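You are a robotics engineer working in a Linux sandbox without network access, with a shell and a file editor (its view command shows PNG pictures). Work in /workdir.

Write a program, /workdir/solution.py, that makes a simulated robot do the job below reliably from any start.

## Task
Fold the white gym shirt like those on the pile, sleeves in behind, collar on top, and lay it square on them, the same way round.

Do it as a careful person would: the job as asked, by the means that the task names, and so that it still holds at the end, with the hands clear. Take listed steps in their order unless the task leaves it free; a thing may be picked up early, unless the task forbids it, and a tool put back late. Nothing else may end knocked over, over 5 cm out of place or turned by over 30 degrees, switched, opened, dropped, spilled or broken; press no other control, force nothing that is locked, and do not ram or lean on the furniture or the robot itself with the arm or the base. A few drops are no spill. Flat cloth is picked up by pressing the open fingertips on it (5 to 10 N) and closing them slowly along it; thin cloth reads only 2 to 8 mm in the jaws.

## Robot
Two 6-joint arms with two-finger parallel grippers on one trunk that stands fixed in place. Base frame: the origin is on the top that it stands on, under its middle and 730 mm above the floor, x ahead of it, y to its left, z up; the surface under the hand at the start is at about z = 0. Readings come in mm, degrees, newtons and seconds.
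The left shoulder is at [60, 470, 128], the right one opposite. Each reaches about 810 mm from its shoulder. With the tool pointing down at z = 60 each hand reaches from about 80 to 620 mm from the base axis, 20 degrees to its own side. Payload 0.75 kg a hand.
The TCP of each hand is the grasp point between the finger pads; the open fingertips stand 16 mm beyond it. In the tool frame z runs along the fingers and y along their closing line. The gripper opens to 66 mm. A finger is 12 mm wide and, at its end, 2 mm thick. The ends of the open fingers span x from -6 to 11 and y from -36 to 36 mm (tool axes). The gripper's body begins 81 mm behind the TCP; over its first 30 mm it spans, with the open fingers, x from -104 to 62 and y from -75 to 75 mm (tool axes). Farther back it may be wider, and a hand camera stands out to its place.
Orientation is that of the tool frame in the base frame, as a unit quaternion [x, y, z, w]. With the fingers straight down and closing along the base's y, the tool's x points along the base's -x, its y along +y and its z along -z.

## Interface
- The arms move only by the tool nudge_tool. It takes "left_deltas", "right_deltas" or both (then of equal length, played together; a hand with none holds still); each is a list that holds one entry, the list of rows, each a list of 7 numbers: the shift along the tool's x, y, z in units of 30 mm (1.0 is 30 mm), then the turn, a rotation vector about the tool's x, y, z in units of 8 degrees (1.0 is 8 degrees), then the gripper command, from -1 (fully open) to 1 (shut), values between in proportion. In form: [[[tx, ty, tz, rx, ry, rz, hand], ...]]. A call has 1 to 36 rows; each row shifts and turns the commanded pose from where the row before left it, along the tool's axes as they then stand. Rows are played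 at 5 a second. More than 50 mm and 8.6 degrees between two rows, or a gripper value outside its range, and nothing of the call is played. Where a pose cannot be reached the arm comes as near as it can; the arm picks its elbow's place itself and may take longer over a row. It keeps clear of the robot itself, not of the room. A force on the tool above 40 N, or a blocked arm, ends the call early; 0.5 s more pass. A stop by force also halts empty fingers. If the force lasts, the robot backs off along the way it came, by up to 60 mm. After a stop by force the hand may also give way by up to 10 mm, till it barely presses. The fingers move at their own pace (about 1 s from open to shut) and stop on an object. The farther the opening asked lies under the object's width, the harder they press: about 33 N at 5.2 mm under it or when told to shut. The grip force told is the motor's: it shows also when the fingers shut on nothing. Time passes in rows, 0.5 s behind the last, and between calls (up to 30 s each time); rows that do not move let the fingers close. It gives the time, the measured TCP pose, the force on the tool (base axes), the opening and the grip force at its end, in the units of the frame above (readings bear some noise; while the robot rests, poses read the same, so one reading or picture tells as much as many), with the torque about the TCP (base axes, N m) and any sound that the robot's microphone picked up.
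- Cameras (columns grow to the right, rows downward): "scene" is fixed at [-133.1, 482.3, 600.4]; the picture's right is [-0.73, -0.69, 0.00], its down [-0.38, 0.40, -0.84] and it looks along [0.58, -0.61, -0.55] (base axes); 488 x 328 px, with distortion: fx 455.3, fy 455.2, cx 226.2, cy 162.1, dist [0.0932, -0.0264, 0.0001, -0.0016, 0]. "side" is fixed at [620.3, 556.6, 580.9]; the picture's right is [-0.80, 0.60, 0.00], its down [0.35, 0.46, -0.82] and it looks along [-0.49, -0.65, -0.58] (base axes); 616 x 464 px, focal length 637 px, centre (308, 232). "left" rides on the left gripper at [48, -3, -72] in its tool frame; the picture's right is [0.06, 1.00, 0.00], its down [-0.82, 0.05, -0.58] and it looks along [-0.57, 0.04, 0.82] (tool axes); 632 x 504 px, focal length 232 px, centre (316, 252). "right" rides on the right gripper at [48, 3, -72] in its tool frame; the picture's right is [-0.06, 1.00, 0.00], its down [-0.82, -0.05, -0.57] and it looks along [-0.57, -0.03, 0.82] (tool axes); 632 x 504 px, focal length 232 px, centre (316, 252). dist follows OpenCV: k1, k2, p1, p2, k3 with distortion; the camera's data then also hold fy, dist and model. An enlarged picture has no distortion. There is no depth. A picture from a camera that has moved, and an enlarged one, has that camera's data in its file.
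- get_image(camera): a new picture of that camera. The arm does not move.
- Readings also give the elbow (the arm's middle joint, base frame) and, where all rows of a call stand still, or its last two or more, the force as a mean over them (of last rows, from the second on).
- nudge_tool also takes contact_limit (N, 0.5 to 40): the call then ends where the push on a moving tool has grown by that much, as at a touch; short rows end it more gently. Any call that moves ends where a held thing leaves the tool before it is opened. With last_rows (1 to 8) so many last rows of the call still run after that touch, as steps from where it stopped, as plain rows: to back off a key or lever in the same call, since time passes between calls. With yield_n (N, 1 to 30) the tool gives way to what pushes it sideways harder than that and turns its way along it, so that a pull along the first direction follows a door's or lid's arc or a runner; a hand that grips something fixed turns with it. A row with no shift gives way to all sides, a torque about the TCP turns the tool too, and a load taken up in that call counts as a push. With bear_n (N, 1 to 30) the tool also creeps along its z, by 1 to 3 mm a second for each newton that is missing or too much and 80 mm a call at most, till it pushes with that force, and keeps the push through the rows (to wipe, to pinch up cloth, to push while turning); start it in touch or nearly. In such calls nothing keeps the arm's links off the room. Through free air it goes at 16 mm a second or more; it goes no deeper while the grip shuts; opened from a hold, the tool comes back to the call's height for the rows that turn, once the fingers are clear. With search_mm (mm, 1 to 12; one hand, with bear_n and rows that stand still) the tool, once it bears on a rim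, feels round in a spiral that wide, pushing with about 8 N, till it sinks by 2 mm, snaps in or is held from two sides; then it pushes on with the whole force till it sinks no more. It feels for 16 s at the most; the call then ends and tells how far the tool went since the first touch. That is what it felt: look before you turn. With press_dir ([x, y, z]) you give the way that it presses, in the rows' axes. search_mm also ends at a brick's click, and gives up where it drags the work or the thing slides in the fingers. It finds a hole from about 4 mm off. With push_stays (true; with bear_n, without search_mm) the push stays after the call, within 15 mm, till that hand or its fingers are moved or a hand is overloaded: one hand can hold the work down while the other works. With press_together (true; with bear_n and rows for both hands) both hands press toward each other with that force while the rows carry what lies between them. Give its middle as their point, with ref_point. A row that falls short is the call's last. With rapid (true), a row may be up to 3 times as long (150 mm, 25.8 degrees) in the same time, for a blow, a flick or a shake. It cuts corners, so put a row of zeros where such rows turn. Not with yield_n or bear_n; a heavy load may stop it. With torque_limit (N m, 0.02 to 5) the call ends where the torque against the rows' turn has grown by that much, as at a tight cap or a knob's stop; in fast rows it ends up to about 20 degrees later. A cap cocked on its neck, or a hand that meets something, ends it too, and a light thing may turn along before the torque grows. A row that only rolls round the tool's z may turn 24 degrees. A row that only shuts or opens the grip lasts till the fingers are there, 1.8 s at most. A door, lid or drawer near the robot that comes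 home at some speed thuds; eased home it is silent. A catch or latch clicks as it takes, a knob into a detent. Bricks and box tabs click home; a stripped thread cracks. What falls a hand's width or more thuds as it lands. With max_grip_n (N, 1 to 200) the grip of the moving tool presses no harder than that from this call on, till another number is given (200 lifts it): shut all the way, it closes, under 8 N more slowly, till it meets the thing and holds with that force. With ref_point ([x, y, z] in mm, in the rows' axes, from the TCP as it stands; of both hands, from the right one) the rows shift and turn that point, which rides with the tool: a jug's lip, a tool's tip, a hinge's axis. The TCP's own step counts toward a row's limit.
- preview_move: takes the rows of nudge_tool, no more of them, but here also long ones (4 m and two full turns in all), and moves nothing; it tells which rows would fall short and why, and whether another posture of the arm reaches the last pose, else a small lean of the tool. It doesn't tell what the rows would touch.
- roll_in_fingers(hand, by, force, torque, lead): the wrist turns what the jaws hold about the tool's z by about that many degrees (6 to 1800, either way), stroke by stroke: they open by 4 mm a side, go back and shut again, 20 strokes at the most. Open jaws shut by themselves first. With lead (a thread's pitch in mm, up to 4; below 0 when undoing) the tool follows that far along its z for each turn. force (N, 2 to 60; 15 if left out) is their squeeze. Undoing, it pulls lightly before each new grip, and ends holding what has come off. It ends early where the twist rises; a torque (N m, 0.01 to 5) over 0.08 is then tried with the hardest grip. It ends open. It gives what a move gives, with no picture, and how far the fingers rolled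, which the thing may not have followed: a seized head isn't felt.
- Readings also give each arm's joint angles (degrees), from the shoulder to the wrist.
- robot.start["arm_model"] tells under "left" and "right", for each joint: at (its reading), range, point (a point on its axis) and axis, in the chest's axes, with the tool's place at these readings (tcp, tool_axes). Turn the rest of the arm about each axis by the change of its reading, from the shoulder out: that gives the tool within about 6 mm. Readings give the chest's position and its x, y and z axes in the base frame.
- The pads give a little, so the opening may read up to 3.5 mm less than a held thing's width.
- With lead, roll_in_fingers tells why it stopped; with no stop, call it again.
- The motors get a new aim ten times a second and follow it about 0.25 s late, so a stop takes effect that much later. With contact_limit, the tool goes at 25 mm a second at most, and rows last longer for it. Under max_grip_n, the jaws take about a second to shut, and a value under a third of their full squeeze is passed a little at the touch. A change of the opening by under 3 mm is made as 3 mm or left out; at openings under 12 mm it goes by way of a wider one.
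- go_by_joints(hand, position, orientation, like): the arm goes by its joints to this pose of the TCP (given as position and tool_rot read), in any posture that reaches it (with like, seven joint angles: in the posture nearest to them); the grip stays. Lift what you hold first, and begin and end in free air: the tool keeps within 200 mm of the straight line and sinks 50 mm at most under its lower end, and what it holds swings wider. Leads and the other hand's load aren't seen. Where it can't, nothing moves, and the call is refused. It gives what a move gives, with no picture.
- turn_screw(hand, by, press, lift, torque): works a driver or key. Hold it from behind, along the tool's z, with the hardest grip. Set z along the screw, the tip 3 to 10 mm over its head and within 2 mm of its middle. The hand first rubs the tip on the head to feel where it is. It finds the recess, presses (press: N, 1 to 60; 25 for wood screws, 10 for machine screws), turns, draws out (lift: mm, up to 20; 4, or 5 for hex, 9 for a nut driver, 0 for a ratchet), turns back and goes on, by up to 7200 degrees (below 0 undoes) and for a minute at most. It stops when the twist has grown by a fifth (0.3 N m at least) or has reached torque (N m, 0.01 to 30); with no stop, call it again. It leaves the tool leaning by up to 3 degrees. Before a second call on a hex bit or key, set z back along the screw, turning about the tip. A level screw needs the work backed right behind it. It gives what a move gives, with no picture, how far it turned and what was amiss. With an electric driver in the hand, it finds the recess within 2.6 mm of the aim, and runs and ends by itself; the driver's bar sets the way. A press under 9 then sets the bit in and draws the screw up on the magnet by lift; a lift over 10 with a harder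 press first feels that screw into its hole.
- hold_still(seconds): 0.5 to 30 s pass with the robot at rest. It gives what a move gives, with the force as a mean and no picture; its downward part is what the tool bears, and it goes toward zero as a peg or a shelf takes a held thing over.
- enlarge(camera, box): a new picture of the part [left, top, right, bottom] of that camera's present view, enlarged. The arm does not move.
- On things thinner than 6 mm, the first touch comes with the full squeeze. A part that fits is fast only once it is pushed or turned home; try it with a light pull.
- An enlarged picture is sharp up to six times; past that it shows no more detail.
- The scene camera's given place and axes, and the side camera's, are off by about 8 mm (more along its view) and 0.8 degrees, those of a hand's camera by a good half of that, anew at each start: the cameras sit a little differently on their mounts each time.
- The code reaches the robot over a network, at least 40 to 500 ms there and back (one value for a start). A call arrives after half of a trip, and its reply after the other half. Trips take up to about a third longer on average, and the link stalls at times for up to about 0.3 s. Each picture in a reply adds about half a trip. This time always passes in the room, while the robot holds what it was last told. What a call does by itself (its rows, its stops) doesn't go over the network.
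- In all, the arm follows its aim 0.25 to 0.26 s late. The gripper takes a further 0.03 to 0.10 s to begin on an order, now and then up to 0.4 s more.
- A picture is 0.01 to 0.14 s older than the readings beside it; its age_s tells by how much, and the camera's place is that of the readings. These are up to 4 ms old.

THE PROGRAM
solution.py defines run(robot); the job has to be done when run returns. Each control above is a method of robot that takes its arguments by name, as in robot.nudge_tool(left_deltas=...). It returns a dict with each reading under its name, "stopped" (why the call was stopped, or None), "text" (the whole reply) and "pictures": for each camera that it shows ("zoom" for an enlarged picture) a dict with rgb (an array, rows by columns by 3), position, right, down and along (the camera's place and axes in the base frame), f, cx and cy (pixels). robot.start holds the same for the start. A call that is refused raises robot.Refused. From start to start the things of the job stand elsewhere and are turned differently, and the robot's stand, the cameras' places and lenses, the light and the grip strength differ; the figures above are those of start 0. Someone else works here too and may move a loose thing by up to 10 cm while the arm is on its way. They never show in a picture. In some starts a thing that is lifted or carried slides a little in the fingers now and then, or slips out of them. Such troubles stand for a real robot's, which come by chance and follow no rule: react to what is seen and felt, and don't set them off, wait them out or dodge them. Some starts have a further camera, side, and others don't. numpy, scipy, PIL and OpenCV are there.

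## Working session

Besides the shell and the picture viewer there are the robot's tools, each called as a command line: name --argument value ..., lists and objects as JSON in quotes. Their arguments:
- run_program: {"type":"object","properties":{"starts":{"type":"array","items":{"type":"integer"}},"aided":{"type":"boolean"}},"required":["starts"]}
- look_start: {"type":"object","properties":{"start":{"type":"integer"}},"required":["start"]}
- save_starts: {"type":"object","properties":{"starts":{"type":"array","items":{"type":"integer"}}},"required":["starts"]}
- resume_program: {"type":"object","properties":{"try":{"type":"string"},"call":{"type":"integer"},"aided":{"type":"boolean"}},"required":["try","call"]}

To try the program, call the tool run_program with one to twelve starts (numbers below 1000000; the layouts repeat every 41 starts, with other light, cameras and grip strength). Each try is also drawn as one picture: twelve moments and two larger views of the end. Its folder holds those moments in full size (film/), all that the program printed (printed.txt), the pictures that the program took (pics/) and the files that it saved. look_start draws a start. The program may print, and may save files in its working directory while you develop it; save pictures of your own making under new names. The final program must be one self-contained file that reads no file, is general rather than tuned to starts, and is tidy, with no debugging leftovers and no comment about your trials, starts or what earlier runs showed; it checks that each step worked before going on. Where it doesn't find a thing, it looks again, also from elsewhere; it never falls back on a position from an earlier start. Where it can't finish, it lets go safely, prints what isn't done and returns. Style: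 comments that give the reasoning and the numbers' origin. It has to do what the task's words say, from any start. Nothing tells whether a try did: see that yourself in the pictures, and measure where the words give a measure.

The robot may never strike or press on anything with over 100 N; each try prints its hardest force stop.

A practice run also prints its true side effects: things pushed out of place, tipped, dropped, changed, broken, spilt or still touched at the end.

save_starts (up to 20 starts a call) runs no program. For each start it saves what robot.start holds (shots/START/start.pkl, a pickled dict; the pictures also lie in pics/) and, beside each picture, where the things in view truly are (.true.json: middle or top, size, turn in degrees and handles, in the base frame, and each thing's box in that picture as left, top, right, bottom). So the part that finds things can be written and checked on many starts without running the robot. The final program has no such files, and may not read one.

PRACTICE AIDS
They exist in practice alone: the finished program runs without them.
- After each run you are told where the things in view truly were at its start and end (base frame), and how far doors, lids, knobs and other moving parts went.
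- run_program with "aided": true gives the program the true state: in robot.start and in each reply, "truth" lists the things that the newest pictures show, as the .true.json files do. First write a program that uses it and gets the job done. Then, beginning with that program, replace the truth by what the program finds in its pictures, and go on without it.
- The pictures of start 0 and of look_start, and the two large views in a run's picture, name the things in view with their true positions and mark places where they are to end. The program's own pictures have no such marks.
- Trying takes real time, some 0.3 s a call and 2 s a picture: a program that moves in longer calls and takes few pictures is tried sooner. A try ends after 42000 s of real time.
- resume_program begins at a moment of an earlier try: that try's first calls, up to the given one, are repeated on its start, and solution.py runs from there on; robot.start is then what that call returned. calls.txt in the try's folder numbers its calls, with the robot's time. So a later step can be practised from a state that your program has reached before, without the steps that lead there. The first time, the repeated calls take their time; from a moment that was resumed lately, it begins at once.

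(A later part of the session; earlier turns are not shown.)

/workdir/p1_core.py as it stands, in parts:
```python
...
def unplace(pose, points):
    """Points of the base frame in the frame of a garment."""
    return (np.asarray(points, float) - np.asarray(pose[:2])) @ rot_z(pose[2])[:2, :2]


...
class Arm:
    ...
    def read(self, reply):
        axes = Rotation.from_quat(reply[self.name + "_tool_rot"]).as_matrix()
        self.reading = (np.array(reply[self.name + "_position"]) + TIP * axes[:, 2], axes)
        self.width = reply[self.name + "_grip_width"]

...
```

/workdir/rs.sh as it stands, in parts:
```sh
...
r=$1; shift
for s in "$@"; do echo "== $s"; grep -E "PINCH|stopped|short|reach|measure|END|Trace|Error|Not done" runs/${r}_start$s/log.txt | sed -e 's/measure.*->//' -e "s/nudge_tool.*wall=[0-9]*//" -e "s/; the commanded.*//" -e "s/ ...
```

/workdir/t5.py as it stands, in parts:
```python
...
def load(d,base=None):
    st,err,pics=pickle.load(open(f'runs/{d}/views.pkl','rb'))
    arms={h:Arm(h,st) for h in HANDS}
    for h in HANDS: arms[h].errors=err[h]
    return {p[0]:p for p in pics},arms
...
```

View /workdir/v/show.png

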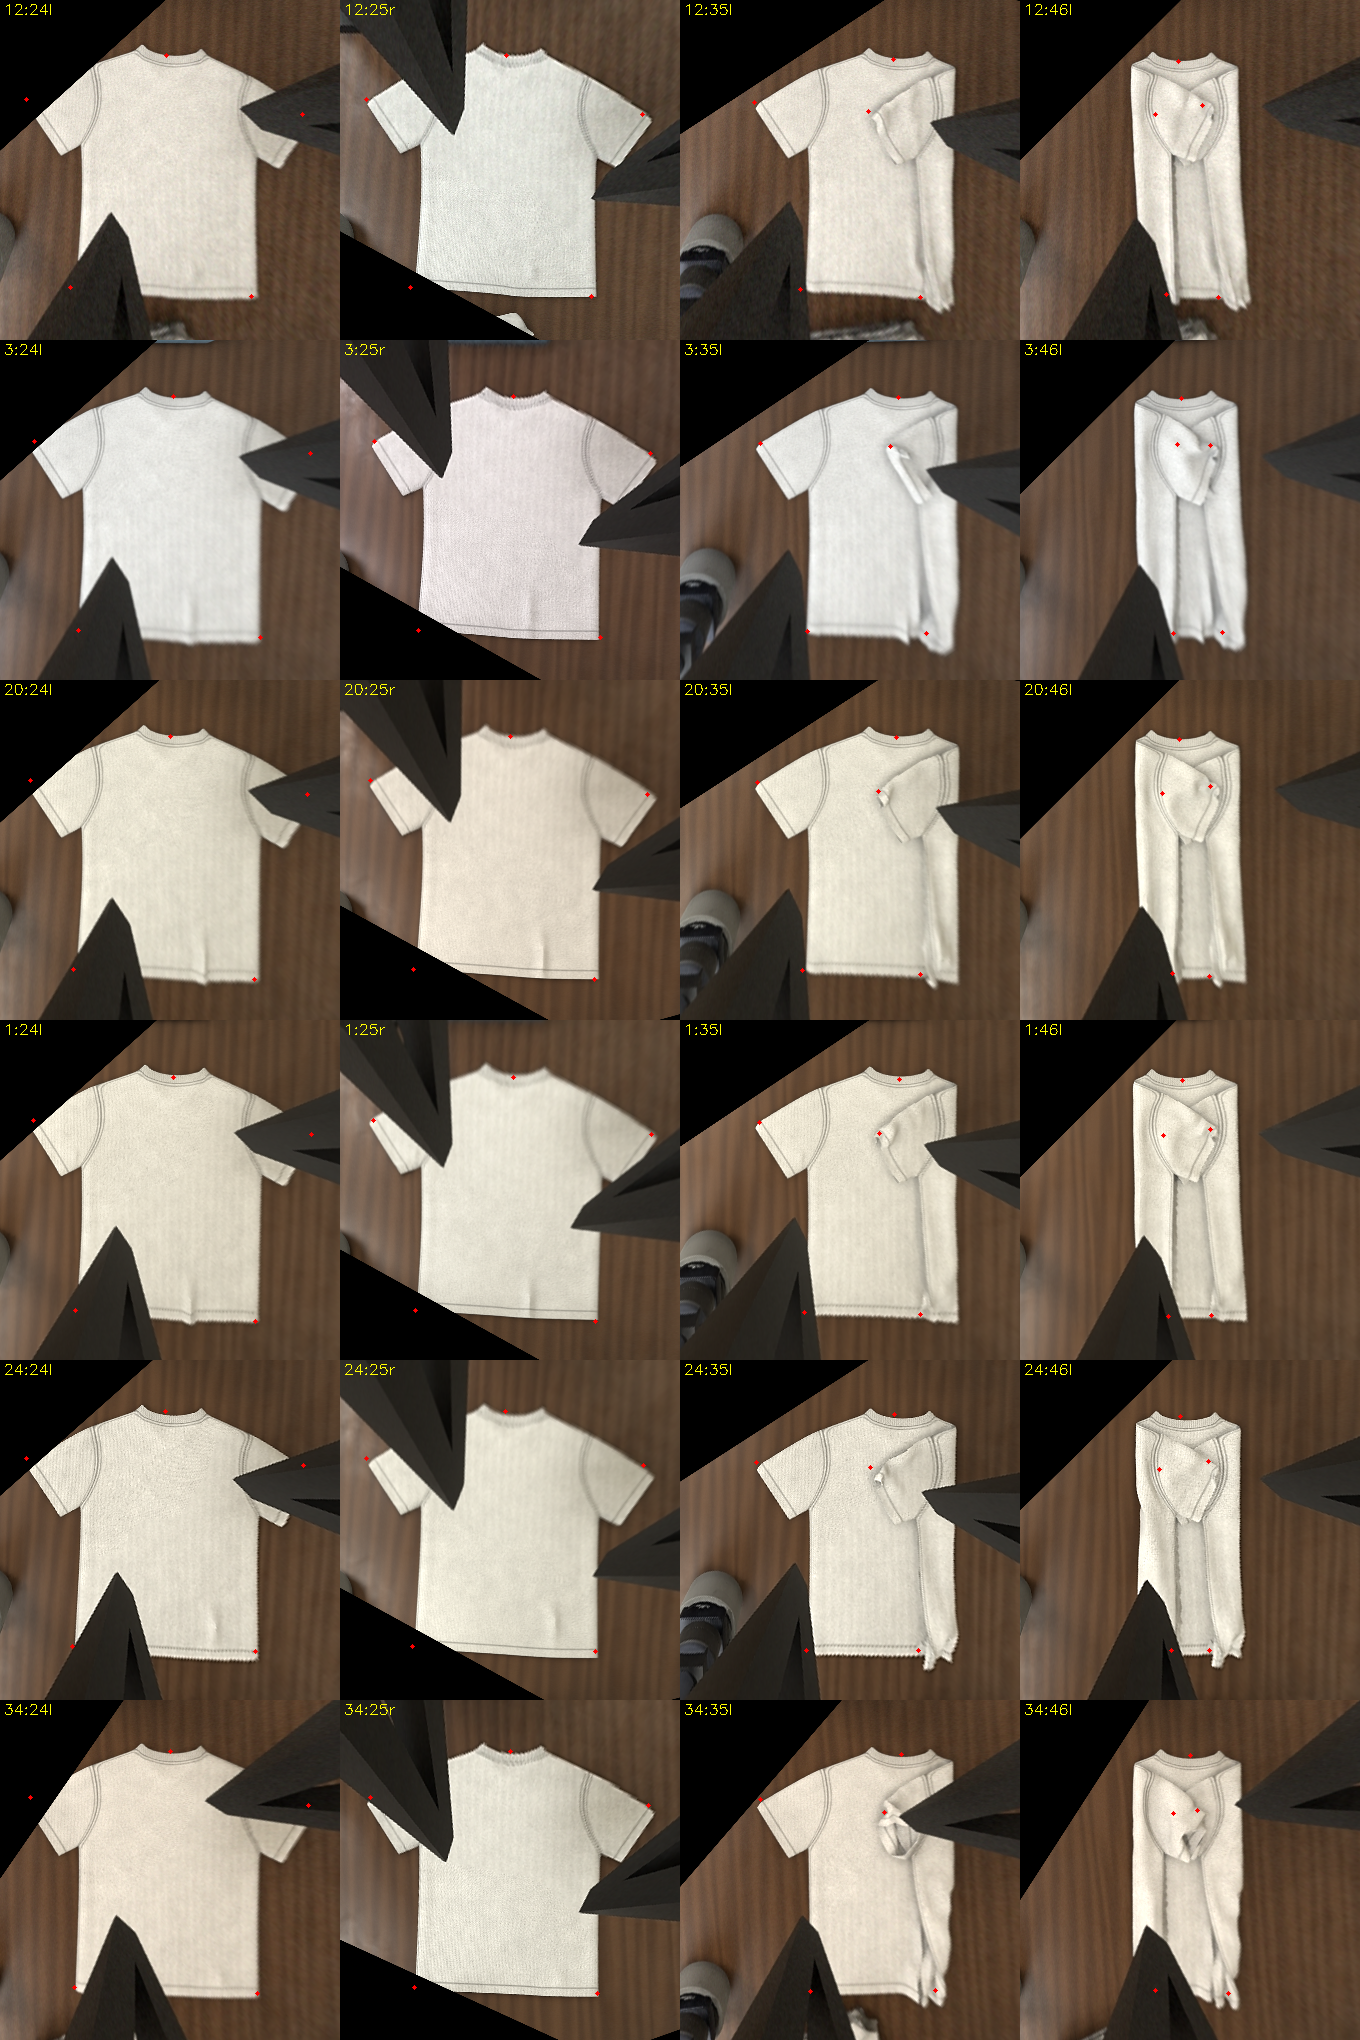

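```bash
cd /workdir && for s in 1 24 3 30 13 20 36 32 34 5 12 25; do echo -n "$s: "; grep -h hover runs/022_start$s/log.txt | sed -e 's/ *hover \(.\)[a-z]*/\1/' -e 's/  */ /g' | tr '\n' '|'; echo; done; cp p4_job.py old_p4_run022.py; cp p3_plan.py old_p3_run022.py; grep -E "^fold" runs/022_start12/log.txt; sed -n '/PINCH 0 40/,+12p' runs/022_start12/log.txt | cut -c1-160; grep -E "^R beside shirt|^measure" runs/022_start12/log.txt
```

```text
1: l [-7.8 -5.7] 1.00|r [-8.1 -0.3] 1.00|l [-1.1 -1.5] 1.00|r [-0.3 2.8] 1.00|r [ 0.9 -1.4] 1.00|l [-1.7 -2.9] 1.00|r [ 0.5 -9.2] 0.78|
24: l [-6.9 -6.6] 1.00|r [-3.6 1.9] 1.00|l [-2.8 -0.3] 1.00|r [-0.2 4.1] 1.00|r [-0.9 -0.4] 1.00|l [-0.8 -1.5] 1.00|r [-0.6 -7.8] 0.72|
3: l [ -9.9 -10.8] 1.00|r [-7.8 2. ] 1.00|l [-1.9 -2.3] 1.00|r [-1.5 7.8] 1.00|r [-0.3 -0.3] 1.00|l [-1.1 -2.7] 1.00|r [-3.4 -8.4] 0.83|
30: l [-4.7 -1.5] 1.00|r [-2.6 0.1] 1.00|l [-2. -0.1] 1.00|r [0.8 2.6] 1.00|r [0.8 1.1] 1.00|l [-2.4 -0.8] 1.00|r [-4.5 -8.3] 0.72|
13: l [-4.3 -1.1] 1.00|r [-2.8 1.2] 1.00|l [-1.2 -0.6] 1.00|r [-0. 3.3] 1.00|r [ 0.5 -0.9] 1.00|l [-2.7 -2.4] 1.00|r [-1.5 -7.4] 0.83|
20: l [-9. -8.2] 1.00|r [-7.6 1.1] 1.00|l [-2.4 -1.5] 1.00|r [-1.6 6.6] 1.00|r [-1. 0.2] 1.00|l [-2.3 -1.6] 1.00|r [-2.7 -0.7] 0.94|
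36: l [-6.9 -3.8] 1.00|r [-7.1 1.2] 1.00|l [-2.5 -1.1] 1.00|r [0.8 4.5] 1.00|r [-1.2 -0.7] 1.00|l [-2.1 -1.3] 1.00|r [-5. -2.8] 1.00|r [ 3.3 -8.4] 0.71|
32: l [-4.7 -0.8] 1.00|r [-2.2 2.3] 0.90|l [-1.8 -0.5] 1.00|r [1.3 2.8] 1.00|r [-1.9 -1.3] 1.00|l [-0.3 -1.6] 1.00|r [-2. -0.4] 0.94|
34: l [-4.4 -3.3] 1.00|r [-2.9 1.7] 1.00|l [-0.9 1.2] 1.00|r [1.5 1.3] 1.00|r [-0.3 -0.9] 1.00|l [-3.1 -2. ] 0.62|r [-0.5 -2. ] 0.89|
5: l [-3.4 -1.7] 1.00|r [-2.8 1.9] 1.00|l [-1. -1.2] 1.00|r [0.5 3.8] 1.00|r [-0.5 -0.1] 1.00|l [-3.4 -2. ] 1.00|r [ -1.7 -10.6] 0.75|
12: l [-10.5 -12.7] 1.00|r [-10.1 2.2] 0.95|l [-1.4 -1.7] 1.00|r [-0.6 7.1] 1.00|r [-0.9 -1.3] 1.00|l [ 1.2 -1.5] 1.00|r [ 2.5 -10.3] 0.75|
25: l [-4.6 -1.7] 1.00|r [-1.5 1.2] 1.00|l [-1.3 0.9] 1.00|r [0.8 2.5] 1.00|r [ 0.9 -0. ] 1.00|l [-1.7 -1.3] 1.00|r [-2.1 -6.3] 0.78|
fold left [570.  221.5   2. ] [325.  227.8  14. ] yaw -90 lean 10 roll 35 +0 slack 8 head 43 gap 140
fold right [470.  -88.5   2. ] [389.  -86.4  14. ] yaw 90 lean 10 roll 18 +0 slack 24 head 29 gap 140
fold left [127.8 235.9   2. ] [372.3 225.4  14. ] yaw 90 lean 0 roll 35 +0 slack 21 head 50 gap 101
fold right [206.3 -80.1   2. ] [288.2 -83.7  14. ] yaw -90 lean 0 roll 35 +0 slack 25 head 25 gap 101
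fold left [182.1  98.1   2. ] [552.2  78.4  24. ] yaw 90 lean 28 roll 0 +0 slack 9 head 41 gap 43
fold right [167.8 -56.    2. ] [538.8 -97.8  24. ] yaw -90 lean 20 roll 0 +0 slack 16 head 30 gap 43
PINCH 0 40 {'right': 3.7, 'left': 3.4}
  #61 nudge_tool rows=12 {} t=99.5 (+3.0) wall=1675
      l tip [529.5  85.5  48.8] err [ -4.5   0.6 -10.2] rot [ 0.7  0.5 -0.2] F [-10.    4.3  -1. ] w 3.4
      r tip [517.3 -95.   48.3] err [ -3.   -3.9 -10.9] rot [-1.2  0.9 -0.4] F [-8.3 -5.5 -1.2] w 4.0
  #62 nudge_tool rows=2 {} t=100.8 (+1.3) wall=1746
      l tip [554.   78.9  23.1] err [ 1.9  0.5 -0.9] rot [0.2 0.2 0.2] F [-8.8  4.6  0.1] w 3.7
      r tip [539.3 -98.4  23.9] err [ 0.5 -0.7 -0.1] rot [-0.3  0.5  0.2] F [-9.  -4.9  0.8] w 4.0
  #63 nudge_tool rows=13 {} t=104.4 (+3.6) wall=1849
      l tip [357.3 135.8 239.8] err [  2.6  -2.1 -10. ] rot [ 1.   0.8 -0.1] F [ 4.2 -4.7  3.7] w 65.7
      r tip [ 357.1 -141.5  238.3] err [  3.8   3.8 -11.6] rot [-0.3 -0.2 -0. ] F [4.8 5.1 1.8] w 66.0
  #64 pic left
  #65 pic right [[567, 33, 16], [550, -60, 10], [495, 36, 7], [477, -48, 13]] [557.0, -27.0, 8.0] 39.0
measure [480.7  -4.3  -4.7] [224.8 189.4] -> [477.4  -4.6  -6.9 210.7 199.1] borne 0.96
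measure [ 340. -104.   90.    0.    0.    0.    0.    0.    0.] -> [ 337.3 -103.1   88.5    0.     0.     0.     0.     0.     0. ] borne 0.66
measure [ 337.3 -103.1   88.5    0.     0.     0.     0.    91.7   91.7] -> [ 337.7 -103.8   87.5    0.     1.     0.     0.    92.7   90.9] borne 0.90
measure [ 337.7 -103.8   87.5    0.     1.    91.2   92.1   92.7   90.9] -> [ 336.3 -115.9   89.5    8.3    3.7   87.4   93.9  100.    93.9] borne 1.00
measure [580.   -0.  180.    8.3   3.7  87.4  93.9 100.   93.9] -> [579.5 -14.3 175.3  20.7  10.2  89.6  91.6 103.9  95.2] borne 0.93
measure [480.7  -4.3  -4.7] [224.8 189.4] -> [477.4  -4.6  -6.9 210.7 199.1] borne 0.96
measure [477.4  -4.6  -6.9] [210.7 199.1] -> [481.3  11.2  -4.  213.  202.8] borne 0.98
measure [ 514.  -209.3   10.6] [213.  202.8] -> [ 512.6 -203.2   11.3  209.6  197.9] borne 0.92
R beside shirt c [232.  -1.] 11.0 corners [[329, 106, 5], [132, 84, 10], [139, -100, 16], [345, -90, 18]] top 38.0 neck [337.   3.] 9.0
```

```bash
cd /workdir && cat > t8.py <<'EOF'
import sys,pickle,re,glob
exec(''.join(open(f).read() for f in ('p1_core.py','p2_vision.py')))
np.set_printoptions(precision=0,suppress=True,linewidth=200)
for d in sorted(glob.glob(f'runs/{sys.argv[1]}_start*')):
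    st,err,pics=pickle.load(open(f'{d}/views.pkl','rb'))
    R=[p for p in pics if 'package' not in p[3] and 'pose' in p[3]]; J=R[-1][3]; T=R[-1][4][0]; f=J['pose']
    Q=[p for p in pics if 'package' in p[3]]; J2=Q[2][3]; T2=Q[2][4][0]
    print(d[-7:],'end',J['end'],'top',J['half'][[6,8],0],'w',J['half'][[0,3],1],'hem',unplace(f,np.array(T['own_corners'])[:2,:2]).ravel(),'corners u',np.sort(unplace(f,np.array(T['corners'])[:,:2])[:,0]),'neck',unplace(f,T['neck'][:2]),
      '| pk',J2['package'],'c',np.sort(unplace(J2['pose'],np.array(T2['corners'])[:,:2])[:,0]),'neck',unplace(J2['pose'],T2['neck'][:2]),[k for k in T2 if k not in('name','centre','corners','own_corners','neck','top_z','box')] if d.endswith('t5') else '', T2.get('size'))
print(T2)
EOF
python3 t8.py 022
```

```text
_start1 end [11.  7.] top [450. 434.] w [167. 264.] hem [ 15. -39.  17.  40.] corners u [  7.  20. 430. 430.] neck [437.   3.] | pk [214. 197.] c [-109. -102.   85.   90.] neck [100. -39.]  None
start12 end [21. 10.] top [451. 435.] w [166. 263.] hem [ 23. -46.  34.  47.] corners u [ 16.  36. 436. 438.] neck [446.   5.] | pk [211. 199.] c [-113. -109.   84.   96.] neck [89. 16.]  None
start13 end [9. 6.] top [451. 435.] w [167. 264.] hem [  9. -48.  18.  26.] corners u [  8.  17. 427. 431.] neck [436.  -2.] | pk [209. 194.] c [-100.  -95.   92.   98.] neck [103. -28.]  None
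start20 end [12.  8.] top [453. 436.] w [166. 264.] hem [ 19. -43.  25.  20.] corners u [ 12.  22. 432. 440.] neck [444.   1.] | pk [219. 192.] c [-110. -104.   85.  104.] neck [101.  -3.]  None
start24 end [10. 16.] top [451. 435.] w [166. 263.] hem [ 21. -46.  24.  18.] corners u [ 16.  21. 433. 435.] neck [442.  -3.] | pk [216. 190.] c [-113. -100.   87.  101.] neck [103.  32.]  None
start25 end [9. 7.] top [453. 437.] w [166. 265.] hem [ 17. -43.  24.  28.] corners u [ 15.  20. 433. 434.] neck [444.  -0.] | pk [215. 193.] c [-109. -102.   75.   90.] neck [105.  16.]  None
_start3 end [11. 11.] top [452. 436.] w [166. 264.] hem [ 14. -54.  17.  33.] corners u [  6.  15. 428. 430.] neck [436.   1.] | pk [223. 198.] c [-101.  -93.   83.   98.] neck [109. -11.]  None
start30 end [11. 14.] top [452. 436.] w [166. 264.] hem [ 14. -39.  19.  38.] corners u [ 11.  20. 432. 432.] neck [439.  -1.] | pk [218. 196.] c [-109. -108.   92.  101.] neck [102.  14.]  None
start32 end [16.  9.] top [453. 436.] w [166. 264.] hem [ 18. -34.  27.  48.] corners u [ 11.  26. 431. 435.] neck [442.   0.] | pk [217. 201.] c [-117.  -87.   82.  100.] neck [97. 39.]  None
start34 end [16. 14.] top [451. 435.] w [166. 263.] hem [ 10. -59.  24.  66.] corners u [ 13.  24. 427. 435.] neck [438.  -2.] | pk [215. 200.] c [-116.  -88.   71.  102.] neck [94. 56.]  None
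start36 end [17.  7.] top [452. 435.] w [167. 264.] hem [ 25. -56.  33.  30.] corners u [ 19.  30. 418. 438.] neck [447.   1.] | pk [215. 198.] c [-111. -104.   85.   94.] neck [97. 16.]  None
_start5 end [10.  9.] top [452. 436.] w [166. 264.] hem [ 18. -51.  20.  23.] corners u [ 15.  19. 432. 436.] neck [442.  -3.] | pk [222. 192.] c [-109. -107.   82.   99.] neck [102.  12.] ['lies_open'] None
{'name': 'white gym shirt', 'centre': [473.0, -6.0, 12.0], 'corners': [[389.0, 91.0, 15.0], [368.0, -92.0, 4.0], [576.0, -103.0, 6.0], [579.0, 89.0, 5.0]], 'top_z': 47.0, 'own_corners': [[559.0, 25.0, 11.0], [546.0, -59.0, 9.0], [522.0, 18.0, 8.0], [493.0, -18.0, 9.0]], 'lies_open': 0.29, 'neck': [589.0, -9.0, 2.0]}
```

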